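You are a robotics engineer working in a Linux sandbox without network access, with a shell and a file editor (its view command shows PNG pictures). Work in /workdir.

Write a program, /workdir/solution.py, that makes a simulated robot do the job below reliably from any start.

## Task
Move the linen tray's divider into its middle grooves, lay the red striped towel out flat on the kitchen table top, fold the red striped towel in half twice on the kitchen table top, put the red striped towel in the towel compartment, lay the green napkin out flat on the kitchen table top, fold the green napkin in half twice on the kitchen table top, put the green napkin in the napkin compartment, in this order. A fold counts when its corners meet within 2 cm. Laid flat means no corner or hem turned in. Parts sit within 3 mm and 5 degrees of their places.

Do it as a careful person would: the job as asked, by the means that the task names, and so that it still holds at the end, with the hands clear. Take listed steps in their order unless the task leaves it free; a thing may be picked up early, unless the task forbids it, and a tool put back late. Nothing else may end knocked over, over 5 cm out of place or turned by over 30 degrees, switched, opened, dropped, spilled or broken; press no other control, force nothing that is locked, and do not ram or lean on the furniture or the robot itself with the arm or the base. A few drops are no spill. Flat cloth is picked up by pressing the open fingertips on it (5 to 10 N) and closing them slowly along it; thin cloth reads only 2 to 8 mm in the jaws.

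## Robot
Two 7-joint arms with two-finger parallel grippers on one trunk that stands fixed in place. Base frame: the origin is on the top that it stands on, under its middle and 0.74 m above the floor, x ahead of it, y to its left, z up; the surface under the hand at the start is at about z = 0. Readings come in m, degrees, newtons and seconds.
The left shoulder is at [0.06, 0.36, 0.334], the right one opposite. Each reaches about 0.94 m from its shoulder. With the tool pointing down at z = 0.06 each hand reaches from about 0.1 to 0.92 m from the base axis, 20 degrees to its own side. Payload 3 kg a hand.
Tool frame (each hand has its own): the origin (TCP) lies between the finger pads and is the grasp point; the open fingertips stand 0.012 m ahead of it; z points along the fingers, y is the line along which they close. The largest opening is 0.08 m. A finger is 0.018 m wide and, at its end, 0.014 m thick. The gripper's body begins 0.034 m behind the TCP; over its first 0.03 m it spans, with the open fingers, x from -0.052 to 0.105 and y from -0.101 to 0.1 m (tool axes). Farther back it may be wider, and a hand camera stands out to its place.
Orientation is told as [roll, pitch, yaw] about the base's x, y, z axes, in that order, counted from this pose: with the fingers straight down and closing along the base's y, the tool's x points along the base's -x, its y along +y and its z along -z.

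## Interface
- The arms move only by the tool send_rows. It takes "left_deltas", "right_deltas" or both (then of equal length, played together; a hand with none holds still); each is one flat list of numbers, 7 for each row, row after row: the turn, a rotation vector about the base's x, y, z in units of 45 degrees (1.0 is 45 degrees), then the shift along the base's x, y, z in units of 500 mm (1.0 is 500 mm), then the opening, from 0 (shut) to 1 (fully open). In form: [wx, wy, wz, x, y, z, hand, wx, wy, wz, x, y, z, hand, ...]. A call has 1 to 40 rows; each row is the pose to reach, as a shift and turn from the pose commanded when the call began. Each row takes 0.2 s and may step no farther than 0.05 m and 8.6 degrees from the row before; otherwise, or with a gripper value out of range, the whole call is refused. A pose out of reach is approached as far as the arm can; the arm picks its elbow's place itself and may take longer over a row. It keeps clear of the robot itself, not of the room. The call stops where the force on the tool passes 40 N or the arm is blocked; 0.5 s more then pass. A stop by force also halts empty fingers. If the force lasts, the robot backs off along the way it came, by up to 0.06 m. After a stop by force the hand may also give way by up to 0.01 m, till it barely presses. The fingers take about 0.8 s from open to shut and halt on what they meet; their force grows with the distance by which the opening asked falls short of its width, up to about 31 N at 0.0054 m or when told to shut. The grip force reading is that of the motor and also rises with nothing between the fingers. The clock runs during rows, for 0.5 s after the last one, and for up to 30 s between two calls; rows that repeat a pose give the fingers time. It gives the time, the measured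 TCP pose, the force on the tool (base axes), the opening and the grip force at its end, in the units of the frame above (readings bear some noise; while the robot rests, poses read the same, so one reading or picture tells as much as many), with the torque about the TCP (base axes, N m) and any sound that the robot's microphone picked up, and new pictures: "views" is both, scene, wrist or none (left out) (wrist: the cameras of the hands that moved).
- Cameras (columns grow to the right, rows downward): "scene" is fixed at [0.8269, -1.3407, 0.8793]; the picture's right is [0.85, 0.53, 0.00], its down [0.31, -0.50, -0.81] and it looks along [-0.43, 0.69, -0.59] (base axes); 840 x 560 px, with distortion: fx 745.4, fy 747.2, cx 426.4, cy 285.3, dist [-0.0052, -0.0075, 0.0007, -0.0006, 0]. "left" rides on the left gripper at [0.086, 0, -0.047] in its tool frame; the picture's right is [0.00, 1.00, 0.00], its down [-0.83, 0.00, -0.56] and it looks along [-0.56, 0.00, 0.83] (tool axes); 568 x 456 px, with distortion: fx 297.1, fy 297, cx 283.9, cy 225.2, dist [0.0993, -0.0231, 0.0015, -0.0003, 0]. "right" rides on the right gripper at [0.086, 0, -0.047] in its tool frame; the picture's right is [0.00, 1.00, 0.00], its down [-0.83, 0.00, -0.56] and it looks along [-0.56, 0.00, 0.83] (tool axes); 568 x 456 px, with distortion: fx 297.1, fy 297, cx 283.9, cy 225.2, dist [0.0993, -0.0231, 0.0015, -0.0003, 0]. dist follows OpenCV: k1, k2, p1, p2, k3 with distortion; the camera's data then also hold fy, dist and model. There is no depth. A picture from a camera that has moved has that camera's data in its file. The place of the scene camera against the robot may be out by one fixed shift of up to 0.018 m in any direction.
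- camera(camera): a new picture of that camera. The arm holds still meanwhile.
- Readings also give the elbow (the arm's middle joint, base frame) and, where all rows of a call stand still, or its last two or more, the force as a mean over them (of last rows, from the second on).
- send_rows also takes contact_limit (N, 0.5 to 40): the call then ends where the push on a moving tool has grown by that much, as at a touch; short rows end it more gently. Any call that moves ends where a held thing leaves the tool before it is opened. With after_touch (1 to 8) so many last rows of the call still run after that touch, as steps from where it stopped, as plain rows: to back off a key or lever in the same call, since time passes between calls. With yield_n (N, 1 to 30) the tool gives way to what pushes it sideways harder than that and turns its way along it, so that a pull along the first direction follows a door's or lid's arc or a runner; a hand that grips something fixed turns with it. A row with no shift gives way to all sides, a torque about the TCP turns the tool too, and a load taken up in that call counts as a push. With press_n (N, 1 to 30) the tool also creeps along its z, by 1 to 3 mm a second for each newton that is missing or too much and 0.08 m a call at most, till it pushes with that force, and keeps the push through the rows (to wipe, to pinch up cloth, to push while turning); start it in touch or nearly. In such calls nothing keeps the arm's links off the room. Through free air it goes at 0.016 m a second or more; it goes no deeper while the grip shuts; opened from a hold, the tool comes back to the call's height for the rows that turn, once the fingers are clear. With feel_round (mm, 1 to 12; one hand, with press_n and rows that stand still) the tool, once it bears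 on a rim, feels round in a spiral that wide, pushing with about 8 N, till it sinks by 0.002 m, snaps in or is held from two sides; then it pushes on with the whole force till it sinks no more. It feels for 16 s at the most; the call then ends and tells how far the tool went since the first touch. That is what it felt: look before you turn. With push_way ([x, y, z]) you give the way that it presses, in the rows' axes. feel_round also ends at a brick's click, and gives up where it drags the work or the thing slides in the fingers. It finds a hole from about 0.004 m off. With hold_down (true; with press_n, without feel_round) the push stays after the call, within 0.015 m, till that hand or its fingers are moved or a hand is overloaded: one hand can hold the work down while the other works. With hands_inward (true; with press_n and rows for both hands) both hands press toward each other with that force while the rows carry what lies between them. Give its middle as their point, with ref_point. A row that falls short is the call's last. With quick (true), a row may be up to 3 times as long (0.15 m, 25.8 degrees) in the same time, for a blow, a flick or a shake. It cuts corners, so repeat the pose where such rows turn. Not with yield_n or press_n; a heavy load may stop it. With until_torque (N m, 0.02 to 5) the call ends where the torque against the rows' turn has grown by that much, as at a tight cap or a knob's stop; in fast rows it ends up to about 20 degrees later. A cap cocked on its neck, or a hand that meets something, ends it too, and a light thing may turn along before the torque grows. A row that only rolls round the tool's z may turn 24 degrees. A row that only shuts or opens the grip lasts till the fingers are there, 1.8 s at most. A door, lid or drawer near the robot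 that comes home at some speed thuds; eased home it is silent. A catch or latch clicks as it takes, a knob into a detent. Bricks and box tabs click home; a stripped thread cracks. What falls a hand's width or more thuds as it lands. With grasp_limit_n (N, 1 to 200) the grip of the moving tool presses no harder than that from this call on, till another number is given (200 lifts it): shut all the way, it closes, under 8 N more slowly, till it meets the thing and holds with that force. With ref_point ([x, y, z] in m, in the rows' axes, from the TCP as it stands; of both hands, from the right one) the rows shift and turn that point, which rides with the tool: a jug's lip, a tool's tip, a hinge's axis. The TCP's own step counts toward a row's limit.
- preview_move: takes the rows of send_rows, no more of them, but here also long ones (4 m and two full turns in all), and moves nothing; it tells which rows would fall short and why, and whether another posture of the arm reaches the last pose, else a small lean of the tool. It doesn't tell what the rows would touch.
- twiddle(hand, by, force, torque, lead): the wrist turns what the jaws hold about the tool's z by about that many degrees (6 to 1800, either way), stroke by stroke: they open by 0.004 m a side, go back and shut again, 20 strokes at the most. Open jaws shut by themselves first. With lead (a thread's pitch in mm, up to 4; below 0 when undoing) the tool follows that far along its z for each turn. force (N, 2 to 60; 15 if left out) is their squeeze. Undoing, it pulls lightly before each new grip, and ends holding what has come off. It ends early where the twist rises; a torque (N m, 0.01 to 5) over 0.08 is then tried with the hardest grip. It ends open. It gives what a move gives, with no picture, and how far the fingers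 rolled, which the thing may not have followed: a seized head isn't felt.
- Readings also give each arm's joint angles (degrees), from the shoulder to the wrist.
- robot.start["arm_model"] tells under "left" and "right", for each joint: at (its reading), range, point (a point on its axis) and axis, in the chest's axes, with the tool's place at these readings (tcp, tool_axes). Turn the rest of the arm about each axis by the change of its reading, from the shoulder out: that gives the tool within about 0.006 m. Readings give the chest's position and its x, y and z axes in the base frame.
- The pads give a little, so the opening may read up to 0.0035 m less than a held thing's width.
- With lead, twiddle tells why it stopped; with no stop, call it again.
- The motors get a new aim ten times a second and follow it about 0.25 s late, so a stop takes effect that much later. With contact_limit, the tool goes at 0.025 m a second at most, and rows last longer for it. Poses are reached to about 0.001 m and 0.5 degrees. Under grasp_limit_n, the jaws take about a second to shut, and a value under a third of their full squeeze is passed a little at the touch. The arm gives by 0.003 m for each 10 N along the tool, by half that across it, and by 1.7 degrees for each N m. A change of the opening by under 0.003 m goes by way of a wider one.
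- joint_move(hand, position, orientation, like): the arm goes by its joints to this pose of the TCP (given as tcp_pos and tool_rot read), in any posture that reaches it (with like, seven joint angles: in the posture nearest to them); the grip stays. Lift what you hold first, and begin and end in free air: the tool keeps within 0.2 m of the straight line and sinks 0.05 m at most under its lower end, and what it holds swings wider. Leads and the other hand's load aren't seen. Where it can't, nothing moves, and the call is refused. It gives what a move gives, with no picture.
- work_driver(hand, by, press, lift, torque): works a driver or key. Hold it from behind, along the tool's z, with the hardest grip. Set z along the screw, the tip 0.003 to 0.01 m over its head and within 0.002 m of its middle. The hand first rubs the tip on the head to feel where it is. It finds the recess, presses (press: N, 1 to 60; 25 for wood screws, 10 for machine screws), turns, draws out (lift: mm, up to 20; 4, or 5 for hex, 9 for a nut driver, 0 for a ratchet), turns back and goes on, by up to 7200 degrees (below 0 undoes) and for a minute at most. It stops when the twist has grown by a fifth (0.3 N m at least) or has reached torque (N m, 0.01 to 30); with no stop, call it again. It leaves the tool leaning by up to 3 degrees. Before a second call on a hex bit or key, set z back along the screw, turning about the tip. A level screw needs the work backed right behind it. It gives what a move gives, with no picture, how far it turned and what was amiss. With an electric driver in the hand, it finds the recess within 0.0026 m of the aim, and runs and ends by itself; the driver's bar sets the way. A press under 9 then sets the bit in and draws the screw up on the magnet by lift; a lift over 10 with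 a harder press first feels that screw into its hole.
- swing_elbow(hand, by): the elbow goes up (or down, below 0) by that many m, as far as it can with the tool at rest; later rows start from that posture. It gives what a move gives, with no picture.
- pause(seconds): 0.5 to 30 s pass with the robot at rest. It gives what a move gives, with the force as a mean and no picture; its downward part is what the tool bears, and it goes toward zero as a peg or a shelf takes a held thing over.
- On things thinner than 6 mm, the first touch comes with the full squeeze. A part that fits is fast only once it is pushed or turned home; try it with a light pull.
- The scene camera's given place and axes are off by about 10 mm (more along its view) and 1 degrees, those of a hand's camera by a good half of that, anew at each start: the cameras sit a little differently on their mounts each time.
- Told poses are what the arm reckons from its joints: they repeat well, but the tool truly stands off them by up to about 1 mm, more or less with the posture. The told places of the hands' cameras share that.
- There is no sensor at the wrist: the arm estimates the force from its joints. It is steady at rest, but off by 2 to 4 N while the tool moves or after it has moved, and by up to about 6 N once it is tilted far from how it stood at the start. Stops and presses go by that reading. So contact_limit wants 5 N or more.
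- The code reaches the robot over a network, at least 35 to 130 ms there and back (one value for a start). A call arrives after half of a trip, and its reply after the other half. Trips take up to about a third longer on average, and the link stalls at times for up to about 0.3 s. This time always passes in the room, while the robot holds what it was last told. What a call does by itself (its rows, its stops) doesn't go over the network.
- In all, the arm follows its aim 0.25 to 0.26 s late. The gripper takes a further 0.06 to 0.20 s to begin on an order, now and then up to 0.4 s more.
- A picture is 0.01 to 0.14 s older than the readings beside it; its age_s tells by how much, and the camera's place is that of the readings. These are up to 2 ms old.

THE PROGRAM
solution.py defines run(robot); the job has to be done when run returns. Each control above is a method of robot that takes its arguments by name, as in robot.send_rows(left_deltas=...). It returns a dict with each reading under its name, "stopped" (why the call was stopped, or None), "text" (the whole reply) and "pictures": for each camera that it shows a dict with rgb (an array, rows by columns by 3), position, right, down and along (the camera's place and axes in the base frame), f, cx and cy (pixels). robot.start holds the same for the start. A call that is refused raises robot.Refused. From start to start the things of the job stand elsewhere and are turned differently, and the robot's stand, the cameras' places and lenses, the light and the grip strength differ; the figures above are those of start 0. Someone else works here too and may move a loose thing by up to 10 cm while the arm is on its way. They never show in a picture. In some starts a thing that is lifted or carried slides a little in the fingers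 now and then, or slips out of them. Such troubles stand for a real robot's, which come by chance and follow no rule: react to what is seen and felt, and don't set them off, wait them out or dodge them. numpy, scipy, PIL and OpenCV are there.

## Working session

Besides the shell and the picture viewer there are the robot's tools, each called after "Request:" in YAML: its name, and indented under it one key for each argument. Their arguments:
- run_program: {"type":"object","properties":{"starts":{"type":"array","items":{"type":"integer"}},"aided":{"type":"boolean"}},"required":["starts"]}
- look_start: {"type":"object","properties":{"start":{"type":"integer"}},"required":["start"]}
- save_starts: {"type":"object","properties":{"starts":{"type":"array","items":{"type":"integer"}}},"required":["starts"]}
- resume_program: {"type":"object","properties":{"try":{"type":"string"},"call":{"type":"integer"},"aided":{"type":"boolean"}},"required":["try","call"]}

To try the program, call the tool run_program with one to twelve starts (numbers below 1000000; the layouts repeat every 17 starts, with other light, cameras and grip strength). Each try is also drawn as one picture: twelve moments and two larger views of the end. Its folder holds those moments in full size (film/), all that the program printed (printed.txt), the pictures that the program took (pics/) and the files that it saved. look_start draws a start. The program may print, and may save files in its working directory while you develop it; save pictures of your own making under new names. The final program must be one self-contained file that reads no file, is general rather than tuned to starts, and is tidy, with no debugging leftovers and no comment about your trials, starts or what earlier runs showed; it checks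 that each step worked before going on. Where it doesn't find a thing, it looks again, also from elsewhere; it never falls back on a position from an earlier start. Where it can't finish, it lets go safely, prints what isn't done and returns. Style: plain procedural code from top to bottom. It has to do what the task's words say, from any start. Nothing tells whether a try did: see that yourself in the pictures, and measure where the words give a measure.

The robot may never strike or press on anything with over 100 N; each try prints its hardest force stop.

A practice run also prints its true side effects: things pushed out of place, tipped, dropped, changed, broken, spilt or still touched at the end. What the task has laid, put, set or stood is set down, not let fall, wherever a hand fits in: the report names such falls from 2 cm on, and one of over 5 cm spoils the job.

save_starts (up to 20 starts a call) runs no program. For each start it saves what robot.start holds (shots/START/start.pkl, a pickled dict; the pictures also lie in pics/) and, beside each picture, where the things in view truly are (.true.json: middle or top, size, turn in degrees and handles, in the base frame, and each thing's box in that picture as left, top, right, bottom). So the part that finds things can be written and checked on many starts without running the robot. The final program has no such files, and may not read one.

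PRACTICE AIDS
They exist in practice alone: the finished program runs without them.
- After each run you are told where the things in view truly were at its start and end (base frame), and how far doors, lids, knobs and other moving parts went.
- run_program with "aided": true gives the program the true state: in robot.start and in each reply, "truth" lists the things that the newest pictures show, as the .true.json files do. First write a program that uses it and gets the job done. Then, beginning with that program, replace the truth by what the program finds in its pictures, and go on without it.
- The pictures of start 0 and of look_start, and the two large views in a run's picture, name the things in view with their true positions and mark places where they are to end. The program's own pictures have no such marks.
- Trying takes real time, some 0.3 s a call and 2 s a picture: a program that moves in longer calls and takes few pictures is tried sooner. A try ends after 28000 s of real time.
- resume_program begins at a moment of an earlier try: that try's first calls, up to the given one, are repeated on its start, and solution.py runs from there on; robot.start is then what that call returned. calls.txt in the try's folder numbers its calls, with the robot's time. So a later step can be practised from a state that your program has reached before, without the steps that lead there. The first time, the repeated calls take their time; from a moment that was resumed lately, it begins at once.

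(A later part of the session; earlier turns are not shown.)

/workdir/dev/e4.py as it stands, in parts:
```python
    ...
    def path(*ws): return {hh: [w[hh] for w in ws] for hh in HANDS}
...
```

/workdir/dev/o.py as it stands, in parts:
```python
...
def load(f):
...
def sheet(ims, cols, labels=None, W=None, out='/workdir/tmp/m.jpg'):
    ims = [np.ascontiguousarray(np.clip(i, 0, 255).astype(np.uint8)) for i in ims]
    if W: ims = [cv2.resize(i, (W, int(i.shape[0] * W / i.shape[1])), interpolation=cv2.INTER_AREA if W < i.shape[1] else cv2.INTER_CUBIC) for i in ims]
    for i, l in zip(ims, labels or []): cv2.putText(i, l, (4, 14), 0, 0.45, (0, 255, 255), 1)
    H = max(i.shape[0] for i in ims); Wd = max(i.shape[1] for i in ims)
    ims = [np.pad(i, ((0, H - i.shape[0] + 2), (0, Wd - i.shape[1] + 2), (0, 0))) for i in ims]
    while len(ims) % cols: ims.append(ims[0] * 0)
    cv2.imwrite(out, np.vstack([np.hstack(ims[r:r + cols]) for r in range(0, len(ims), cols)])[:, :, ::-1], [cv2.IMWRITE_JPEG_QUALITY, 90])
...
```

```bash
cd /workdir; cat src/e_spread.py
```

```text
# ---------------------------------------------------------------- laying a cloth out

SIZE = {'towel': (0.42, 0.30), 'napkin': (0.32, 0.32)}
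INSET = 0.02  # how far from an edge's end a hand takes it


def hem_beside(shape, index, side, distance):
    """The outline's point at a distance from one of its points, the way into the cloth there, and how crooked it is."""
    line = shape['outline']
    steps = side * np.arange(int(distance / MM) - 25, int(distance / MM) + 16)
    middle, direction, scatter = line_through(line[(index + steps) % len(line)])
    stray = abs((line[index] - middle) @ across(direction))
    return line[(index + steps[25]) % len(line)], side * across(direction), scatter / 0.002 + stray / 0.012


def corner_grips(corners):
    """Ways to take a cloth by a corner, each as its flaw, the point of the edge and the way into the cloth."""
    return [(corner['flaw'], corner['at'], unit(corner['back'] + corner['ahead'])) for corner in corners]


def first_grips(shape, cloth, corners):
    """The towel is best taken by a corner; the napkin a little beside one, so that its free corners come to lie apart."""
    grips = [(flaw + 1.5 * (cloth == 'napkin'), edge, inward) for flaw, edge, inward in corner_grips(corners)]
    for corner in corners:
        for side in (-1, 1):
            edge, inward, crooked = hem_beside(shape, corner['index'], side, 0.065)
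            grips.append((corner['flaw'] + crooked + 2 * (cloth == 'towel'), edge, inward))
    return grips


def outer_grips(shape, centre):
    """Ways to take a cloth anywhere on its outline, the farther from a centre the better."""
    grips = []
    for index in range(0, len(shape['outline']), 15):
        edge, inward, crooked = hem_beside(shape, index, 1, 0.025)
        if not lookup(shape, shape['unseen'], edge):
            grips.append((gap(edge, centre), edge, inward))
    farthest = max([distance for distance, _, _ in grips], default=0)
    return [(6 + 50 * (farthest - distance), edge, inward) for distance, edge, inward in grips]


def pinch_edge(hand, cloth, shape, grips):
    """Pinch the cloth up by the best of the grips that has not been tried in vain; returns whether it holds."""
    for flaw, edge, inward in sorted(grips, key=lambda g: g[0]):
        spot = pinch_at(hand, edge, inward, heading(inward) - 90) if hand == 'left' else None
        spot = spot or pinch_at(hand, edge, inward)
        if spot and all(gap(spot[0], old) > 0.015 for old in S['tried']):
            break
    else:
        return False
    log('edge spot', flaw, spot[0], spot[1], truth(cloth)[0])
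    S['tried'].append(spot[0])
    if pinch(cloth, shape, **{hand: spot}):
        go(hand, way(tcp(hand) + 0.04 * UP), step=0.015)
        squeeze_fully(hand)
    if not holding(hand):
        let_go([hand])
    return holding(hand)


def hang_up(cloth):
    """Lift the cloth by the right hand and bring it over the bench; returns how far down it hangs."""
    p, height = tcp('right'), np.hypot(*SIZE[cloth]) + 0.1
    place = bench() + [0.02, -0.05]
    go('left', viewpoint(at(place + [0, 0.4], 0.42), -90, 62))
    out = SHOULDER['right'] + max(0.42, radius('right', p)) * toward(bearing('right', p))
    path = [way(at(out, 0.25)), way(at(out, height))]
    if p[1] < -0.25:
        path = [way(at(out, 0.25)), way((0.40, -0.6, height - 0.05), 0), way((0.46, -0.25, height), 30)]
    S['last seen'][cloth] = [bench()]
    go('right', *path, way(at(place, height), 60), ease=5)
    squeeze_fully('right')
    rest(1.0)
    lowest = hanging_end(picture('left', 'rough'), cloth, tcp('right'))
    log('HANG', lowest and height - lowest, st('right'), truth(cloth)[0])
    if lowest is None or height - lowest < 0.26:
        raise Trouble(f'the {cloth} does not hang freely from the hand')
    return height - lowest


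def trail(hand, cloth, length):
    """Lower the hanging cloth onto the bench, drawing it toward the hand's own side; the other hand pinches its far end."""
    side, other = SIDE[hand], OTHER[hand]
    x, y = bench() + [0.02, -0.035 - 0.055 * side]
    end = max(length - 0.26, 0.13)
    path = [(-0.03, length + 0.03), (0.07, length - 0.04), (0.07 + 1.2 * (length - 0.04 - end), end)]
    go(hand, *[way((x, y + side * ahead, z)) for ahead, z in path], step=0.03, ease=3)
    S['tried'] = []
    for attempt in range(3):
        go(other, viewpoint((x - 0.02, y - side * 0.14, 0.32), 75 * side, 25))
        shape = see_cloth(picture(other, 'trail'), cloth, (x - 0.2, x + 0.2, *sorted([y - side * 0.2, y + side * 0.22])))
        if shape is None or not holding(hand):
            break
        far = np.min(side * shape['outline'][:, 1]) + 0.05
        corners = [c for c in shape['corners'] if side * c['at'][1] < far]
        grips = corner_grips(corners) if other == 'left' else first_grips(shape, cloth, corners)
        if pinch_edge(other, cloth, shape, grips + outer_grips(shape, tcp(hand)[:2])):
            return
    raise Trouble(f'the far end of the {cloth} could not be taken')


def pair(right, direction, span, z):
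    """Waypoints for both hands, the left one a span from the right, with their cameras on the outside."""
    return {'right': way(at(right, z), direction), 'left': way(at(right + span * toward(direction), z), direction - 180)}


def together(*pairs, **options):
    move(**{hand: [p[hand] for p in pairs] for hand in HANDS}, **options)


def hang_from_left(cloth):
    """The right hand lets go, and the left one lifts the cloth clear of the bench."""
    (x, y), height = bench(), np.hypot(*SIZE[cloth]) + 0.05
    together({'right': way((x, y - 0.2, 0.16), 90), 'left': way((x, y + 0.05, 0.22), -90)}, ease=3)
    go('right', way(at(tcp('right'), 0.07)))
    grip(['right'], WIDE)
    together({'right': way((x, y - 0.4, 0.25)), 'left': way((x + 0.02, y, height))}, ease=3)


def lay_diagonal(cloth):
    """Stretch the cloth between the hands and draw it in over the table's front edge; the right hand lets go."""
    front, diagonal = S['table']['front'], np.hypot(*SIZE[cloth])
    span = min(gap(tcp('left'), tcp('right')), 0.7 * diagonal) - 0.02
    together(pair(np.array([front - 0.13, 0.1]), 90, span, 0.30), ease=3)
    span = pull_taut(span, diagonal + 0.02) - 0.005
    direction = 70 if cloth == 'towel' else 62
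    end = np.array([front - 0.36, S['table']['left'] - 0.38])
    together(*[pair(np.array([front + 0.05, end[1] - 0.05]), 90, span, z) for z in (0.30, 0.09)], ease=3)
    laid = pair(end, direction, span, 0.05)
    together(laid, step=0.028)
    move(right=[way(at(end, 0.02))], left=[way(laid['left'][0] - 0.02 * UP, lean=leaning(direction - 180, 12))])
    let_go(['right'])
    return end


def take_next_corner(cloth, dropped):
    """The right hand takes the corner that lies a long hem away from the one in the left hand."""
    length = SIZE[cloth][0]
    for attempt in range(3):
        go('right', way(at(tcp('right'), 0.15)), viewpoint(at(bench() - [0.13, 0.14], 0.42), 0, 22))
        shape = see_cloth(picture('right', 'diag'), cloth, box_round(bench(), 0.3))
        if shape is None or not holding('left'):
            break
        diagonal = unit(tcp('left')[:2] - dropped)
        held, choices = tcp('left')[:2] + 0.02 * diagonal, []
        for corner in shape['corners']:
            to_held, misfit = unit(held - corner['at']), abs(gap(held, corner['at']) / length - 0.98)
            along, side = sorted([corner['back'], corner['ahead']], key=lambda edge: -edge @ to_held)
            inward = unit(side - (side @ along) * along)
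            spot = pinch_at('right', corner['at'] + INSET * along, inward, heading(inward) + 90 * np.sign(across(inward) @ along))
            log('  corner', corner['at'], corner['flaw'], misfit, along @ to_held, (corner['at'] - held) @ across(diagonal), bool(spot))
            if spot and misfit < 0.14 and abs((corner['at'] - held) @ across(diagonal)) > 0.12:
                choices.append((corner['flaw'] + 15 * misfit + 5 * (1 - along @ to_held), spot))
        flaw, spot = min(choices, key=lambda choice: choice[0], default=(np.inf, None))
        log('NEXT', flaw, truth(cloth))
        if flaw > 4.5:
            break
        if pinch(cloth, shape, right=spot):
            return
        let_go(['right'])
    raise Trouble(f'no second corner of the {cloth} could be taken')


def open_hem(shape, cloth):
    """The pinches near both ends of the best long hem that lies open to view and in reach, or None."""
    stripes = stripe_directions(shape) if cloth == 'towel' else None
    hems = []
    for right in shape['corners']:
        for left in shape['corners']:
            a, b = right['at'], left['at']
            along, misfit = unit(b - a), abs(gap(a, b) / SIZE[cloth][0] - 0.99)
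            if abs(heading(along) - 90) > 65 or misfit > 0.12:
                continue
            line = a + np.linspace(0.06, 0.94, 30)[:, None] * (b - a)
            for inward in (across(along), -across(along)):
                clean = lookup(shape, shape['mask'], line + 0.022 * inward) & ~lookup(shape, shape['mask'], line - 0.018 * inward)
                if cloth == 'towel':
                    clean &= np.abs(wrap(lookup(shape, stripes, line + 0.035 * inward) - heading(along), 180)) < 25
                spots = {'right': pinch_at('right', a + INSET * along, inward, heading(along)),
                         'left': pinch_at('left', b - INSET * along, inward, heading(along) - 180)}
                if all(spots.values()):
                    hems.append((6 * np.mean(~clean) + right['flaw'] + left['flaw'] + 8 * misfit, spots))
    flaw, spots = min(hems, key=lambda hem: hem[0], default=(np.inf, None))
    log('HEM', flaw, spots and [s[0] for s in spots.values()])
    return spots if flaw < 4.5 else None


def lay_flat(cloth):
    """Lift the cloth by both ends of a hem and draw it in over the table's front edge."""
    front, (length, depth) = S['table']['front'], SIZE[cloth]
    span = min(gap(tcp('left')[:2], tcp('right')[:2]), length - 2 * INSET) - 0.015
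    middle = S['table']['left'] - max(length / 2 + 0.015, 0.21)
    S['last seen'][cloth] = [bench()]
    move(step=0.02, **{hand: [way(at(tcp(hand) + 0.008 * unit(tcp(OTHER[hand]) - tcp(hand)), 0.07))] for hand in HANDS})
    for hand in HANDS:
        squeeze_fully(hand)
    together(pair(np.array([front - 0.13, middle - span / 2]), 90, span, depth + 0.05), ease=3)
    span = pull_taut(span, length + 0.01)
    y, near = middle - span / 2, front + 0.018 - depth
    together(*[pair(np.array([x, y]), 90, span, z) for x, z in ((front + 0.05, depth + 0.03), (front + 0.05, 0.08))], ease=3)
    picture('right', 'hung'); log('hung', truth(cloth))
    together(*[pair(np.array([x, y]), 90, span, z) for x, z in ((front - 0.06, 0.06), (near + 0.03, 0.045), (near, 0.019))], step=0.025)
    let_go(HANDS, PINCH, (-0.03, 0) if D['wipe'] else None)


def fetch(cloth, shape):
    """Bring a cloth that offers no edge to the right hand onto the bench, by a pinch anywhere on it."""
    depth = cv2.distanceTransform(shape['mask'].astype(np.uint8), cv2.DIST_L2, 5)[::12, ::12] * MM
    points = grid(shape['box'], PINCH_Z)[::12, ::12]
    for p in points[depth > 0.01][np.argsort(-depth[depth > 0.01])]:
        tray = S['tray']
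        along, sideways = (p[:2] - tray['middle']) @ tray['along'], (p[:2] - tray['middle']) @ across(tray['along'])
        if over_tray(p, 0.045):
            p = p + (TRAY_FLOOR + 0.01) * UP
            if not (0.062 < abs(along) < 0.18 and abs(sideways) < 0.08):
                continue
        for hand in HANDS:
            for yaw in heading(tray['along']) + np.array([0, 180, 90, -90]):
                yaw = easy_yaw(hand, p, yaw)
                if over_table(p, 0.03) and can_press(hand, p, yaw, (0, 0)) and all(gap(p, old) > 0.02 for old in S['tried']):
                    S['tried'].append(p)
                    log('FETCH', hand, p, yaw)
                    station(**{hand: way(at(p, 0.25), yaw, PINCH)})
                    if pinch(cloth, shape, **{hand: way(p, yaw, PINCH, (0, 0))}):
                        go(hand, way(tcp(hand) + 0.04 * UP), step=0.015)
                    set_down(cloth)
                    return
    S['tried'] = []


def unfurl(cloth, shape):
    """Take a heap up, find two neighbouring corners of it and lay it out by them."""
    if shape['middle'][1] > -0.2:
        station(right=way((0.42, -0.05, 0.25), 45, WIDE))
    tried = len(S['tried'])
    if not pinch_edge('right', cloth, shape, first_grips(shape, cloth, shape['corners']) + outer_grips(shape, shape['middle'])):
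        if len(S['tried']) == tried:
            fetch(cloth, shape)
        return
    length, diagonal = hang_up(cloth), np.hypot(*SIZE[cloth])
    trail('right', cloth, length)
    log('SPAN', length / diagonal, truth(cloth)[0], st('left'), st('right'))
    if length < (0.9 if cloth == 'towel' else 0.72) * diagonal:
        hang_from_left(cloth)
        trail('left', cloth, diagonal - 0.02)
    S['tried'] = []
    take_next_corner(cloth, lay_diagonal(cloth))
    lay_flat(cloth)


def set_down(cloth):
    """Bring whatever the hands still hold down on the bench and open them."""
    holders = sorted((hand for hand in HANDS if holding(hand)), key=lambda hand: tcp(hand)[2])
    low = all(tcp(hand)[2] < 0.03 and over_table(tcp(hand), 0.01) and not over_tray(tcp(hand)) for hand in holders)
    carrier = None if low else holders[-1]
    idle = [hand for hand in HANDS if hand != carrier and S['aim'][hand][2] < 0.02]
    if idle:
        let_go(idle, 0.03)
    if carrier:
        rise([OTHER[carrier]], 0.2)
        go(OTHER[carrier], PARKED[OTHER[carrier]])
        S['last seen'][cloth] = [bench()]
        go(carrier, way(at(tcp(carrier), 0.25)), way(at(tcp(carrier), 0.55)), way(at(bench() + [0.05, 0.02], 0.55), -60 * SIDE[carrier]),
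           way(at(bench() + [0, -0.1], 0.035)), ease=3)
        let_go([carrier])
```

```bash
cd /workdir; cat src/f_fold.py src/z_dev.py; cat dev/l.py dev/o.py
```

```text
# ---------------------------------------------------------------- folding and putting away

CREASE_INSET = 0.015


def folds_shown(shape, cloth):
    """0 for a cloth that lies flat and square to the table, 1 or 2 for one neatly folded so often, else None."""
    fit, (length, depth) = rectangle_of(shape), SIZE[cloth]
    log('RECT', fit['quad'], fit['missing'], fit['stray'], fit['length'], fit['depth'], shape['area'], truth(cloth))
    if shape['cut'] or fit['missing'].max() > 0.014 or fit['stray'] > 0.016:
        return None
    sizes = [(length, depth), (length / 2, depth), (length / 2, depth / 2)]
    misfits = np.array(sizes) - [fit['length'], fit['depth']]
    return next((folds for folds, misfit in enumerate(misfits) if misfit.min() > -0.015 and misfit.max() < 0.014 + 0.007 * folds), None)


def abreast(middle, direction, span, z, tilt, extra=(0, 0)):
    """Waypoints for both hands on either side of a middle, leaning toward each other by tilt and together by extra."""
    ways = {}
    for hand, yaw in (('right', direction), ('left', direction - 180)):
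        ways[hand] = way(at(middle - span / 2 * toward(yaw), z), yaw, None, leaning(yaw, tilt) + extra)
    return ways


def tilt_for(span):
    """Hands that work close together lean toward each other, so that their wrists keep apart."""
    return float(np.clip((0.2 - span) / 0.07, 0, 1)) * D['tilt']


def spots_abreast(right, left, opening, extra=(0, 0)):
    """The pinches at both ends of a line, closing across it; None if they are out of reach."""
    span = gap(right, left) - 2 * CREASE_INSET
    ways = abreast((right + left) / 2, wrap(heading(left - right)), span, PINCH_Z, tilt_for(span), extra)
    ways = {hand: (*w[:3], opening) for hand, w in ways.items()}
    return ways if all(can_press(hand, *w[:3]) and over_table(w[0], 0.01) for hand, w in ways.items()) else None


def crease_spots(shape, folds):
    """The pinches at both ends of the next crease: the first one runs along x, the second along y."""
    quad = np.roll(rectangle_of(shape)['quad'], 1 - folds, 0)
    return spots_abreast((quad[0] + quad[1]) / 2, (quad[2] + quad[3]) / 2, PINCH)


def pinch_both_layers(hand, spot):
    """Pinch the open edge of a folded cloth, harder and wider until the jaws hold both layers."""
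    for k in range(5):
        opening, force, rows = D['two'][(D['first'] + k) % len(D['two'])]
        spot = (*spot[:3], opening)
        play({hand: [here(hand, opening)]})
        press_shut(hand, spot, force, rows)
        picture(hand, 'two'); log('TWO', opening, force, rows, jaws(hand), truth(D['cloth'])[0])
        if jaws(hand) > 0.0032:
            return
        p, yaw, lean, _ = here(hand)
        play({hand: [(at(p, 0.0135) + at(0.001 * share * toward(yaw), 0), yaw, lean, share * opening) for share in (0.25, 0.5, 0.75, 1, 1)]})
        go(hand, above(spot, 0.022), step=0.015)
    raise Trouble('the fingers do not get both layers')


def part_hands():
    """After working abreast, the left hand leaves first, up and to its own side."""
    go('left', way(tcp('left') + [0.01, 0.08, 0.1], lean=S['aim']['left'][1]))


def lay_along(end, direction, length):
    """The places and heights by which a cloth hanging so far down is laid out behind the hands."""
    return [(end - back * toward(direction), z) for back, z in ((length + 0.035, length + 0.04), (length - 0.005, length), (0.035, 0.05))]


def fold(cloth, shape, folds):
    """Lift the cloth by both ends of its middle line, so that its halves fall together, and lay it down again."""
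    spots = crease_spots(shape, folds)
    approach(cloth, shape, spots)
    if folds:
        pinch_both_layers('right', spots['right'])
    else:
        press_shut('right', spots['right'])
    press_shut('left', spots['left'])
    if not all(holding(hand) for hand in HANDS):
        raise Trouble('a pinch missed')
    right, left = tcp('right')[:2], tcp('left')[:2]
    middle, span, half = (right + left) / 2, gap(right, left), SIZE[cloth][folds] / 2
    direction, ahead, tilt, front = 90 * folds, 90 - 90 * folds, tilt_for(span), S['table']['front']
    clear = S['tray']['middle'][1] + TRAY_WIDTH / 2 + 0.105
    end = np.array([front - 0.042, clear + CREASE_INSET + span / 2] if folds else [front - 0.012 - CREASE_INSET - span / 2, clear + half])
    path = [abreast(middle, wrap(heading(left - right)), span, z, tilt) for z in (0.05, half + 0.04)]
    path += [abreast(p, direction, span, z, tilt, leaning(180, 60 * folds * z)) for p, z in lay_along(end, ahead, half)]
    path += [abreast(end, direction, span, 0.02 + 0.004 * folds, tilt)]
    for ways in path:
        p, yaw, lean, _ = ways['right']
        duck = 0 if folds else D['duck'] * np.clip((p[2] - 0.05) / 0.1, 0, 1)
        ways['right'] = way(p, yaw, None, lean + leaning(90, duck))
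    S['last seen'][cloth] = [bench()]
    together(*path[:3], step=0.022, ease=2)
    rest(0.5)
    picture('left', 'hung'); log('FOLD hung', st('left'), st('right'), truth(cloth)[0])
    if not all(holding(hand) for hand in HANDS):
        raise Trouble(f'the {cloth} slipped out')
    together(*path[3:], step=0.022)
    log('FOLD laid', st('left'), st('right'))
    let_go(HANDS, PINCH, 0.025 * toward(ahead) if D['wipe'] else None)
    part_hands()


def carry_spots(shape):
    """The pinches at both ends of the second crease, the far fingers beside the cloth and a little lower."""
    quad = rectangle_of(shape)['quad']
    inward = across(unit(quad[2] - quad[1]))
    opening, tilt = D['plow']
    return spots_abreast(*(quad[[1, 2]] + (opening / 2 - 0.006) * inward), opening, leaning(heading(inward), tilt))


def put_away(cloth, shape):
    """Take the folded cloth by its crease and lay it into its compartment, from the divider outward."""
    find_tray()
    station(left=view_of('left', bench(), 0.3))
    spots, tray, half = carry_spots(shape), S['tray'], S['half'][cloth]
    approach(cloth, shape, spots)
    inward = across(unit(spots['left'][0] - spots['right'][0]))
    for hand, spot in spots.items():
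        press_shut(hand, spot, 8, 5, at(inward * (spot[3] / 2 - 0.002), 0), leaning(heading(inward), 6))
        picture(hand, 'plow'); log('PLOW', jaws(hand), truth(cloth)[0])
    if min(jaws(hand) for hand in HANDS) < 0.0025:
        raise Trouble('a pinch missed')
    right, left = tcp('right')[:2], tcp('left')[:2]
    middle, span, length = (right + left) / 2, gap(right, left), SIZE[cloth][1] / 2
    direction, tilt, high = heading(tray['along']) + 90, tilt_for(span), length + 0.11
    sideways = TRAY_WIDTH / 2 - TRAY_WALL - 0.012 - CREASE_INSET - span / 2 if half < 0 else 0.0
    end = in_tray(tray, half * (length + 0.004 + 0.012 * (half > 0)), sideways, 0.0)[:2]
    path = lay_along(end, direction - 90 * half, length - 0.012)
    path = [(middle, 0.05), (middle + 0.06 * inward, high), (path[1][0], high)] + [(path[1][0] - half * 0.008 * tray['along'], length + 0.02)] \
        + [(p, z + 0.012) for p, z in path[1:]] + [(end, 0.032)]
    path = [abreast(p, direction, span, z, tilt, leaning(-90, D['bias'] * (k > 1 and half < 0))) for k, (p, z) in enumerate(path)]
    S['last seen'][cloth] = [tray['middle']]
    together(*path[:3], step=0.025, ease=3)
    rest(1.0)
    picture('left', 'carry'); log('CARRY', st('left'), st('right'), truth(cloth)[0])
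    if not all(holding(hand) for hand in HANDS):
        raise Trouble(f'the {cloth} slipped out')
    together(*path[3:], step=0.018)
    picture('left', 'put'); log('PUT', st('left'), st('right'), truth(cloth)[0])
    let_go(HANDS, 0.03)
    part_hands()


def stowed(cloth):
    """Whether the cloth lies neatly folded in its compartment."""
    pic = find_tray()
    middle = in_tray(S['tray'], S['half'][cloth] * 0.103, 0.0, 0.0)
    shape = see_cloth(pic, cloth, box_round(middle, 0.15), TRAY_FLOOR + 0.005)
    log('STOWED', truth(cloth))
    return shape is not None and (folds_shown(shape, cloth) == 2 or D['lenient'])


def do_cloth(cloth):
    """Look at the cloth and do its next step, until it lies in its compartment. A spoilt step is done afresh."""
    S['tried'] = []
    folded = relaid = 0
    for attempt in range(30):
        if S['now']['clock'] > D['until']: return
        shape = find(cloth)
        folds = folds_shown(shape, cloth)
        log('STATE', folds, folded, relaid)
        try:
            if folds == folded == 2 and carry_spots(shape):
                put_away(cloth, shape)
                if stowed(cloth):
                    return
            elif folds in (0, 1) and folds <= folded and crease_spots(shape, folds):
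                folded, relaid = folds + 1, 0
                fold(cloth, shape, folds)
            else:
                folded = 0
                hem = open_hem(shape, cloth) if relaid < 3 and shape['area'] > 0.62 * np.prod(SIZE[cloth]) else None
                relaid = relaid + 1 if hem else 0
                if not hem:
                    unfurl(cloth, shape)
                elif pinch(cloth, shape, **hem):
                    lay_flat(cloth)
                else:
                    raise Trouble('a pinch missed')
        except Trouble as trouble:
            log('TROUBLE', trouble, st('left'), st('right'))
            recover(cloth)
    raise Trouble(f'the {cloth} is not folded and put away')


def recover(cloth):
    for attempt in range(3):
        try:
            return set_down(cloth)
        except Trouble as trouble:
            log('TROUBLE in set_down', trouble, st('left'), st('right'))
    grip(HANDS, PINCH)


def run(robot):
    S.update({'robot': robot, 'now': {k: v for k, v in robot.start.items() if k != 'pictures'}, 'aim': {}, 'wood': {},
              'mount': {hand: np.zeros(6) for hand in HANDS}, 'last seen': {'towel': [], 'napkin': []}})
    for hand in HANDS:
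        read_aim(hand, 0, WIDE)
    dev_start(robot)
    try:
        survey()
        set_divider()
        do_cloth(D['cloth'])
    except Exception:
        log(traceback.format_exc())


import time, pickle, traceback
D = {'t0': time.time(), 'n': 0, 'calls': 0, 'truth': None, 'lane': 0}
def log(*a):
    def plain(x):
        if isinstance(x, (np.ndarray, float, np.floating)): return np.round(x, 4).tolist()
        if isinstance(x, (list, tuple)): return [plain(y) for y in x]
        if isinstance(x, dict): return {k: plain(y) for k, y in x.items()}
        return x
    t = ' '.join(str(plain(x)) for x in a)
    if D.get('quiet'): return
    with open('log.txt', 'a') as f: f.write(f"[{time.time()-D['t0']:.0f}s {S['now']['clock']:.1f} c{D['calls']}] {t}\n")
def st(h):
    L = S['now']
    return f"{h[0].upper()} {np.round(L[h+'_tcp_pos'],3).tolist()} {[int(x) for x in L[h+'_tool_rot']]} F{[int(x) for x in L[h+'_contact_force']]} w{L[h+'_gripper_width']} g{L[h+'_grasp_force']:.0f} q{[int(x) for x in L[h+'_joint angles']]}"
def dev_call(reply):
    D['calls'] += 1
    if reply.get('truth'): D['truth'] = reply['truth']
def dev_save(pic, tag):
    D['n'] += 1
    png = cv2.imencode('.png', pic['rgb'][:, :, ::-1])[1]
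    keep = {k: v for k, v in S.items() if k not in ('robot', 'now')}
    pickle.dump({'pic': {**pic, 'rgb': None}, 'png': png, 'truth': D['truth'], 'S': keep, 'calls': D['calls'],
                 'now': {k: v for k, v in S['now'].items() if k not in ('arm_model', 'truth')}}, open(f"s{D['n']:03d}_{pic['hand']}_{tag}.pkl", 'wb'))
def truth(cloth):
    for t in D['truth'] or []:
        if cloth in t['name'] and 'own_corners' in t: return np.array(t['own_corners']), t['lies_open']
    return np.zeros((4, 3)), None
LAYOUTS = [0.3734, 0.3442, 0.3581, 0.4321, 0.4224, 0.4454, 0.4293, 0.3984, 0.3761, 0.4456, 0.3932, 0.3126, 0.3457, 0.4309, 0.3882, 0.3931, 0.3596]
LAYOUTZ = [0.3248, 0.306, 0.3199, 0.3388, 0.314, 0.3119, 0.3562, 0.2675, 0.283, 0.3378, 0.2905, 0.3486, 0.3541, 0.3414, 0.2712, 0.261, 0.2641]
D.update(opening=0.05, overlap=-0.003, wipe=False, cloth='towel', duck=30, tilt=10, bias=5, plow=(0.04, 5), first=0, lenient=True, until=430,
         two=[(0.08, 10, 8), (0.06, 20, 6), (0.08, 20, 8), (0.07, 10, 1), (0.065, 12, 7)])
def layout(robot):
    p = robot.start['right_tcp_pos']
    return int(np.argmin(np.hypot(np.array(LAYOUTS) - p[0], np.array(LAYOUTZ) - p[2])))
def dev_start(robot):
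    k = layout(robot); j = k // 2
    D.update(lane=k, cloth=['towel', 'napkin'][k % 2], wipe=j in (1, 2, 5), first=j % 5, plow=[(0.04, 5), (0.05, 7)][j in (2, 3, 4)])
    if j % 2: D.update(opening=0.056, overlap=0.004)
    log('lane', {x: D[x] for x in ('lane', 'cloth', 'opening', 'wipe', 'first', 'plow')})
import re,sys
# usage: l.py run starts(comma) include-regex [width]
run=sys.argv[1]; inc=sys.argv[3]; W=int(sys.argv[4]) if len(sys.argv)>4 else 220
for k in sys.argv[2].split(','):
    t=open(f'/workdir/runs/{int(run):03d}_start{k}/log.txt').read()
    t=re.sub(r'\n(?!\[\d+s )',' ',t); t=re.sub(r'\s{2,}',' ',t); t=t.replace('np.float64','').replace('array','').replace(', ',',').replace(' ,',',').replace('0.','.')
    print('==',k)
    for l in t.split('\n'):
        if re.search(inc,l): print(re.sub(r'^\[\d+s ','[',l)[:W])
import kin, sys, pickle, glob, os, numpy as np, cv2
for _f in sorted(glob.glob('/workdir/src/[a-z]_*.py')): exec(compile(open(_f).read(), _f, 'exec'))
D['quiet'] = True
S.update(table=dict(front=0.608, left=0.536, right=-0.90), tray=dict(middle=np.array([0.353, -0.097]), along=np.array([1.0, 0]), length=0.424, width=0.276), wood={}, mount={})
def load(f):
    d = pickle.load(open(f, 'rb')); d['hand'] = h = f.split('/')[-1].split('_')[1]; s = f.split('/')[-2].split('start')[-1]
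    d['pic']['rgb'] = np.ascontiguousarray(cv2.imdecode(d['png'], 1)[:, :, ::-1])
    if 'S' in d: S.update(d['S']); S['now'] = d['now']
    elif h != 'scene':
        raw = d['pic']; S['now'] = d['now'] = d['last']
        def conv(raw, L): return {'rgb': raw['rgb'], 'hand': h, 'opening': L[h + '_gripper_width'], 'tool': (np.array(L[h + '_tcp_pos']), kin.rot(*L[h + '_tool_rot'])), 'position': raw['position'], 'axes': np.array([raw['right'], raw['down'], raw['along']]), 'lens': np.array([[raw['f'], 0, raw['cx']], [0, raw['fy'], raw['cy']], [0, 0, 1]]), 'dist': raw['dist']}
        d['pic'] = remount(conv(raw, d['now']), np.load(f'/workdir/tmp/fix_{s}_{h}.npy'))
        c = pickle.load(open(sorted(glob.glob(os.path.dirname(f) + f'/s*_{h}_cal.pkl'))[0], 'rb')); c['pic']['rgb'] = np.ascontiguousarray(cv2.imdecode(c['png'], 1)[:, :, ::-1])
        learn_wood(conv(c['pic'], c['last']), (0.25, 0.55, 0.1, 0.45) if h == 'left' else (0.3, 0.55, -0.55, -0.3))
    D['truth'] = d['truth']
    return d
def sheet(ims, cols, labels=None, W=None, out='/workdir/tmp/m.jpg'):
    ims = [np.ascontiguousarray(np.clip(i, 0, 255).astype(np.uint8)) for i in ims]
    if W: ims = [cv2.resize(i, (W, int(i.shape[0] * W / i.shape[1])), interpolation=cv2.INTER_AREA if W < i.shape[1] else cv2.INTER_CUBIC) for i in ims]
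    for i, l in zip(ims, labels or []): cv2.putText(i, l, (4, 14), 0, 0.45, (0, 255, 255), 1)
    H = max(i.shape[0] for i in ims); Wd = max(i.shape[1] for i in ims)
    ims = [np.pad(i, ((0, H - i.shape[0] + 2), (0, Wd - i.shape[1] + 2), (0, 0))) for i in ims]
    while len(ims) % cols: ims.append(ims[0] * 0)
    cv2.imwrite(out, np.vstack([np.hstack(ims[r:r + cols]) for r in range(0, len(ims), cols)])[:, :, ::-1], [cv2.IMWRITE_JPEG_QUALITY, 90])
def lab(f): return f.split('/')[-2].split('start')[-1] + ' ' + f.split('/')[-1][1:-4]
def px(p, box): return (int(round((p[1] - box[2]) / MM)), int(round((p[0] - box[0]) / MM)))
def drawn(d, box, seg=True):
    rgb = np.ascontiguousarray(redraw(d['pic'], grid(box, 0.002))[0].astype(np.uint8))
    for cloth in ('towel', 'napkin'):
        sh = see_cloth(d['pic'], cloth, box) if seg else None
        if sh:
            cv2.polylines(rgb, [np.array([px(p, box) for p in sh['outline']])], True, (0, 255, 255), 1)
            for c in sh['corners']:
                cv2.circle(rgb, px(c['at'], box), 7, (255, 255, 0), 1); cv2.putText(rgb, f"{c['flaw']:.1f}", tuple(np.add(px(c['at'], box), (7, -5)).tolist()), 0, 0.55, (255, 255, 0), 1)
        for p in truth(cloth)[0]: cv2.circle(rgb, px(p, box), 3, (0, 80, 255) if p[2] < 0.02 else (255, 0, 255), -1)
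    return rgb
BOXES = {'B': (0.17, 0.65, 0.0, 0.6), 'A': (0.0, 0.65, -0.93, -0.4), 'T': (0.1, 0.6, -0.28, 0.1)}
if __name__ == '__main__':
    mode, cols, Wd = sys.argv[1], int(sys.argv[2]), int(sys.argv[3]); fs = sys.argv[4:]
    sheet([load(f)['pic']['rgb'] if mode == 'raw' else drawn(load(f), BOXES[mode.upper()], mode.isupper()) for f in fs], cols, [lab(f) for f in fs], Wd)
```

```bash
cd /workdir; python3 dev/l.py 010 0,1,4 'tray|groove|divider|div grip|touch|seat|mount' 170 | awk '/^==/{n=0} n++<16'; python3 dev/l.py 010 2,3,5,6,7,8,9,10,11 'tray|groove|divider edge|div grip|touch|seat' 120 | awk '/^==/{n=0} n++<9'
```

```text
== 0
[1.8 c9] mount [-.4836,.087,.2751] [.002,-.001,.0065] [163,223,96] .0975
[1.8 c9] mount [-.3347,-.0751,.2762] [.0027,.0036,.0084] [203,195,100] .081
[19.2 c13] tray .653 .75 [.3541,-.0963]
[19.2 c13] divider [-.113,-.093] 1.8288
[19.2 c13] groove -.0004 .8696
[19.2 c13] groove .0003 .311
[19.2 c13] divider [-.113,-.092] 1.511
[22.4 c15] divider edge -.1105 8.2468
[25.0 c17] div grip L [.244,-.098,.068] [0,0,-89] F[2,-1,0] w.0057 g31 q[52,21,13,137,-13,22,-12]
[28.9 c19] touch L [.353,-.097,.114] [0,0,-89] F[-2,-2,-1] w.0057 g31 q[42,20,14,128,-9,32,-25]
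[3.0 c20] touch L [.353,-.096,.112] [0,0,-89] F[0,-3,-1] w.0057 g32 q[42,20,14,128,-9,32,-25]
[3.0 c20] seat 0 0 .1124
[33.3 c22] touch L [.354,-.096,.092] [0,0,-89] F[0,-1,0] w.0058 g32 q[43,23,13,128,-11,29,-24]
[34.3 c23] touch L [.354,-.096,.092] [0,0,-89] F[0,-2,0] w.0058 g31 q[43,23,13,128,-11,29,-24]
[34.3 c23] seat 0 0 .092
== 1
[11.4 c9] mount [-.0649,.7088,.3439] [-.0039,.0021,-.0124] [168,234,107] .0888
[11.4 c9] mount [.1046,-.396,.3372] [-.0062,.0025,.0008] [207,205,121] .062
[19.7 c13] tray .6386 .25 [.3536,-.0975]
[19.7 c13] divider [-.112,-.095] 9.4005
[19.7 c13] groove .0005 .7317
[19.7 c13] groove -.0004 .2179
[19.7 c13] divider [-.112,-.094] 9.2541
[22.0 c15] divider edge -.1097 7.1264
[24.7 c17] div grip L [.244,-.1,.068] [0,0,-89] F[-2,1,0] w.0055 g41 q[48,21,17,137,-15,22,-10]
[28.7 c19] touch L [.353,-.098,.113] [0,0,-89] F[0,1,0] w.0055 g41 q[39,20,17,128,-11,32,-23]
[3.0 c20] touch L [.353,-.098,.11] [0,0,-89] F[0,1,-1] w.0057 g41 q[39,21,17,128,-12,32,-23]
[3.0 c20] seat 0 0 .1098
[34.1 c22] touch L [.323,-.098,.121] [0,0,-89] F[0,1,-1] w.0057 g41 q[40,17,19,131,-11,32,-21]
[35.2 c23] touch L [.323,-.098,.119] [0,0,-89] F[0,1,0] w.0057 g41 q[39,18,19,131,-11,31,-21]
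[38.2 c25] touch L [.353,-.098,.111] [0,0,-89] F[0,0,-2] w.0057 g42 q[38,21,18,128,-12,32,-23]
== 4
[11.2 c9] mount [-.1829,-.2179,.1347] [-.0015,.0011,.0022] [172,232,110] .0829
[11.2 c9] mount [-.1682,-.2297,.573] [-.0049,-.0052,-.0028] [214,197,125] .0587
[18.1 c13] tray .6702 .25 [.3525,-.0967]
[18.1 c13] divider [-.112,-.092] 1.0757
[18.1 c13] groove .0007 .716
[18.1 c13] groove .0006 .247
[18.1 c13] divider [-.113,-.092] 1.0151
[2.4 c15] divider edge -.1106 8.5019
[22.6 c17] div grip L [.243,-.098,.068] [0,0,-89] F[0,-1,2] w.0059 g30 q[48,21,17,137,-16,22,-9]
[26.6 c19] touch L [.352,-.097,.112] [0,0,-89] F[1,0,-2] w.0059 g30 q[38,20,18,128,-12,32,-23]
[28.4 c20] touch L [.353,-.097,.091] [0,0,-89] F[-1,0,2] w.0059 g30 q[39,23,17,128,-13,30,-22]
[29.5 c21] touch L [.353,-.097,.091] [0,0,-89] F[0,0,0] w.0059 g30 q[38,23,17,128,-13,30,-23]
[29.5 c21] seat 0 0 .0913
[34.0 c23] touch L [.323,-.097,.107] [0,0,-89] F[0,1,0] w.0059 g30 q[39,19,19,131,-13,29,-20]
[37.2 c25] touch L [.352,-.097,.091] [0,0,-89] F[-1,-2,0] w.0059 g30 q[38,23,17,128,-14,29,-22]
== 2
[18.0 c13] tray .7343 .25 [.3549,-.0965]
[18.0 c13] groove -.0001 .7678
[18.0 c13] groove -.0001 .1943
[21.1 c15] divider edge -.1111 7.6354
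[23.1 c17] div grip L [.244,-.098,.068] [0,0,-90] F[0,-1,-1] w.0058 g41 q[49,21,16,137,-14,22,-11]
[28.2 c22] tray .7243 .5 [.3544,-.0941]
[28.2 c22] groove -.0001 .7091
[28.2 c22] groove -.0005 .2379
== 3
[18.7 c13] tray .6348 .0 [.3547,-.0977]
[18.7 c13] groove .0004 .6375
[18.7 c13] groove -.0007 .2084
[21.6 c15] divider edge -.1102 8.6305
[24.1 c17] div grip L [.243,-.098,.068] [0,0,-89] F[-2,0,1] w.0056 g38 q[51,21,14,137,-13,22,-11]
[27.9 c19] touch L [.354,-.098,.113] [0,0,-90] F[0,-1,0] w.0056 g38 q[41,20,14,128,-9,32,-26]
[3.6 c20] touch L [.354,-.098,.068] [0,0,-90] F[-1,0,2] w.0056 g38 q[43,26,12,127,-12,26,-23]
[31.6 c21] touch L [.354,-.098,.068] [0,0,-90] F[-1,0,2] w.0056 g38 q[43,26,12,127,-12,26,-23]
== 5
[18.4 c13] tray .704 .0 [.3522,-.0983]
[18.4 c13] groove .0007 .6887
[18.4 c13] groove .0 .2372
[2.7 c15] divider edge -.1102 7.3293
[23.4 c17] div grip L [.243,-.098,.068] [0,0,-89] F[0,0,0] w.0057 g45 q[46,21,19,137,-18,22,-7]
[29.2 c19] touch L [.352,-.099,.068] [0,0,-90] F[0,0,0] w.0057 g44 q[40,27,16,127,-15,27,-21]
[3.0 c20] touch L [.352,-.099,.067] [0,0,-90] F[0,0,3] w.0057 g44 q[40,27,16,127,-15,27,-21]
[3.0 c20] seat 0 0 .0674
== 6
[19.2 c13] tray .6187 .0 [.3542,-.0966]
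[19.2 c13] groove -.0002 .7593
[19.2 c13] groove -.0016 .1854
[22.3 c15] divider edge -.1101 8.273
[24.9 c17] div grip L [.243,-.098,.068] [0,0,-89] F[0,-1,1] w.0056 g36 q[50,21,15,137,-14,22,-10]
[3.5 c19] touch L [.353,-.097,.068] [0,0,-89] F[0,0,1] w.0056 g36 q[42,26,13,127,-13,27,-22]
[31.3 c20] touch L [.353,-.097,.068] [0,0,-89] F[0,0,4] w.0056 g36 q[42,26,13,127,-13,27,-22]
[31.3 c20] seat 0 0 .0676
== 7
[19.2 c13] tray .6258 -.25 [.352,-.0969]
[19.2 c13] groove .0009 .6743
[19.2 c13] groove -.0009 .2537
[21.5 c15] divider edge -.1101 9.1667
[24.7 c17] div grip L [.241,-.098,.066] [0,0,-89] F[0,0,0] w.0057 g41 q[51,21,15,138,-14,21,-11]
[3.3 c19] touch L [.352,-.097,.066] [0,0,-90] F[0,1,0] w.0057 g41 q[42,26,13,128,-13,26,-23]
[31.1 c20] touch L [.352,-.097,.066] [0,0,-90] F[0,1,0] w.0057 g41 q[42,26,13,128,-13,26,-23]
[31.1 c20] seat 0 0 .0664
== 8
[18.4 c13] tray .6572 .0 [.3546,-.0975]
[18.4 c13] groove .0005 .7057
[18.4 c13] groove -.0004 .2433
[2.9 c15] divider edge -.1101 8.5129
[23.1 c17] div grip L [.243,-.098,.068] [0,0,-89] F[1,0,0] w.0056 g34 q[53,21,13,137,-12,22,-12]
[28.4 c19] touch L [.354,-.098,.082] [0,0,-90] F[1,-2,0] w.0056 g34 q[44,24,12,127,-10,28,-25]
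[3.1 c20] touch L [.354,-.097,.068] [0,0,-90] F[0,0,1] w.0056 g34 q[44,26,11,127,-11,26,-24]
[3.9 c21] touch L [.354,-.097,.068] [0,0,-90] F[-2,-1,3] w.0056 g35 q[44,26,11,127,-11,26,-24]
== 9
[19.1 c13] tray .651 .0 [.3524,-.0966]
[19.1 c13] groove .0006 .7704
[19.1 c13] groove -.0001 .2657
[21.4 c15] divider edge -.1097 6.7187
[23.9 c17] div grip L [.243,-.097,.067] [0,0,-89] F[0,0,-1] w.0058 g23 q[50,21,15,138,-15,21,-10]
[29.3 c19] touch L [.353,-.098,.067] [0,0,-89] F[0,0,0] w.0058 g23 q[41,26,14,127,-13,26,-23]
[29.3 c19] seat 0 0 .0674
[33.3 c23] tray .6469 -.25 [.3531,-.0964]
== 10
[17.5 c13] tray .6296 -.25 [.3531,-.0979]
[17.5 c13] groove .0006 .6979
[17.5 c13] groove -.0013 .247
[19.7 c15] divider edge -.1104 7.6782
[22.2 c17] div grip L [.242,-.099,.068] [0,0,-89] F[0,1,0] w.0056 g32 q[51,21,14,137,-14,22,-10]
[27.7 c19] touch L [.352,-.098,.068] [0,0,-89] F[-1,0,1] w.0056 g32 q[43,26,13,127,-13,26,-23]
[28.4 c20] touch L [.352,-.098,.068] [0,0,-89] F[0,0,4] w.0056 g31 q[43,26,13,127,-13,26,-23]
[28.4 c20] seat 0 0 .0681
== 11
[19.0 c13] tray .692 .0 [.3531,-.0979]
[19.0 c13] groove .0006 .7211
[19.0 c13] groove -.0001 .2697
[22.2 c15] divider edge -.1096 8.1717
[24.7 c17] div grip L [.244,-.099,.068] [0,0,-89] F[0,0,0] w.0054 g40 q[52,21,14,137,-13,22,-11]
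[3.4 c19] touch L [.353,-.098,.068] [0,0,-90] F[0,0,0] w.0058 g40 q[43,26,12,127,-12,26,-24]
[31.2 c20] touch L [.354,-.098,.068] [0,0,-90] F[-1,-1,2] w.0058 g40 q[43,26,12,127,-12,26,-24]
[31.2 c20] seat 0 0 .0676
```

```bash
cd /workdir; ls shots | head -30; python3 - <<'E'
import json,glob
for s in range(17):
    fs=glob.glob(f'shots/{s}/**/*scene*.true.json',recursive=True)+glob.glob(f'shots/{s}/*.true.json')
    if not fs: print(s,'none'); continue
    t=json.load(open(fs[0]))
    t=t if isinstance(t,list) else t.get('things',t)
    for x in t:
        if 'tray' in x['name'] or 'divider' in x['name']:
            print(s,{k:v for k,v in x.items() if k not in('box',)})
    if s>1: break
E
```

```text
0
1
10
11
12
13
14
15
16
2
3
4
5
6
7
8
9
0 {'name': 'tray divider', 'centre': [0.243, -0.097, 0.045], 'size': [0.264, 0.006, 0.078], 'yaw': 90.0, 'tilt': 0, 'foot_top_z': [0.006, 0.084]}
0 {'name': 'linen tray', 'centre': [0.353, -0.097, 0.028], 'size': [0.276, 0.424, 0.055], 'yaw': 90.0, 'tilt': 0, 'foot_top_z': [0.0, 0.055]}
1 {'name': 'tray divider', 'centre': [0.243, -0.097, 0.045], 'size': [0.264, 0.006, 0.078], 'yaw': 90.0, 'tilt': 0, 'foot_top_z': [0.006, 0.084]}
1 {'name': 'linen tray', 'centre': [0.353, -0.097, 0.028], 'size': [0.276, 0.424, 0.055], 'yaw': 90.0, 'tilt': 0, 'foot_top_z': [0.0, 0.055]}
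2 {'name': 'tray divider', 'centre': [0.243, -0.097, 0.045], 'size': [0.264, 0.006, 0.078], 'yaw': 90.0, 'tilt': 0, 'foot_top_z': [0.006, 0.084]}
2 {'name': 'linen tray', 'centre': [0.353, -0.097, 0.028], 'size': [0.276, 0.424, 0.055], 'yaw': 90.0, 'tilt': 0, 'foot_top_z': [0.0, 0.055]}
```

```bash
cd /workdir; ls runs/010_start3 | head -30; cat > dev/g.py <<'E'
import sys; sys.path.insert(0,'/workdir/dev')
from o import *
ims=[]
for s in (3,5):
    f=sorted(glob.glob(f'/workdir/runs/010_start{s}/s*_left_div.pkl'))[0]
    d=load(f); ims.append(cv2.resize(d['pic']['rgb'],None,fx=1.2,fy=1.2))
    f=sorted(glob.glob(f'/workdir/runs/010_start{s}/s*_left_tray.pkl'))[0]
    d=load(f); ims.append(cv2.resize(d['pic']['rgb'],None,fx=1.2,fy=1.2))
sheet(ims,2)
E
cd dev && python3 g.py
```

```text
calls.txt
film
film.png
log.txt
pics
printed.txt
s001_left_cal.pkl
s002_right_cal.pkl
s003_left_cal.pkl
s004_right_cal.pkl
s005_left_cal.pkl
s006_right_cal.pkl
s007_right_edge.pkl
s008_left_tray.pkl
s009_left_div.pkl
s010_left_tray.pkl
solution.py
```

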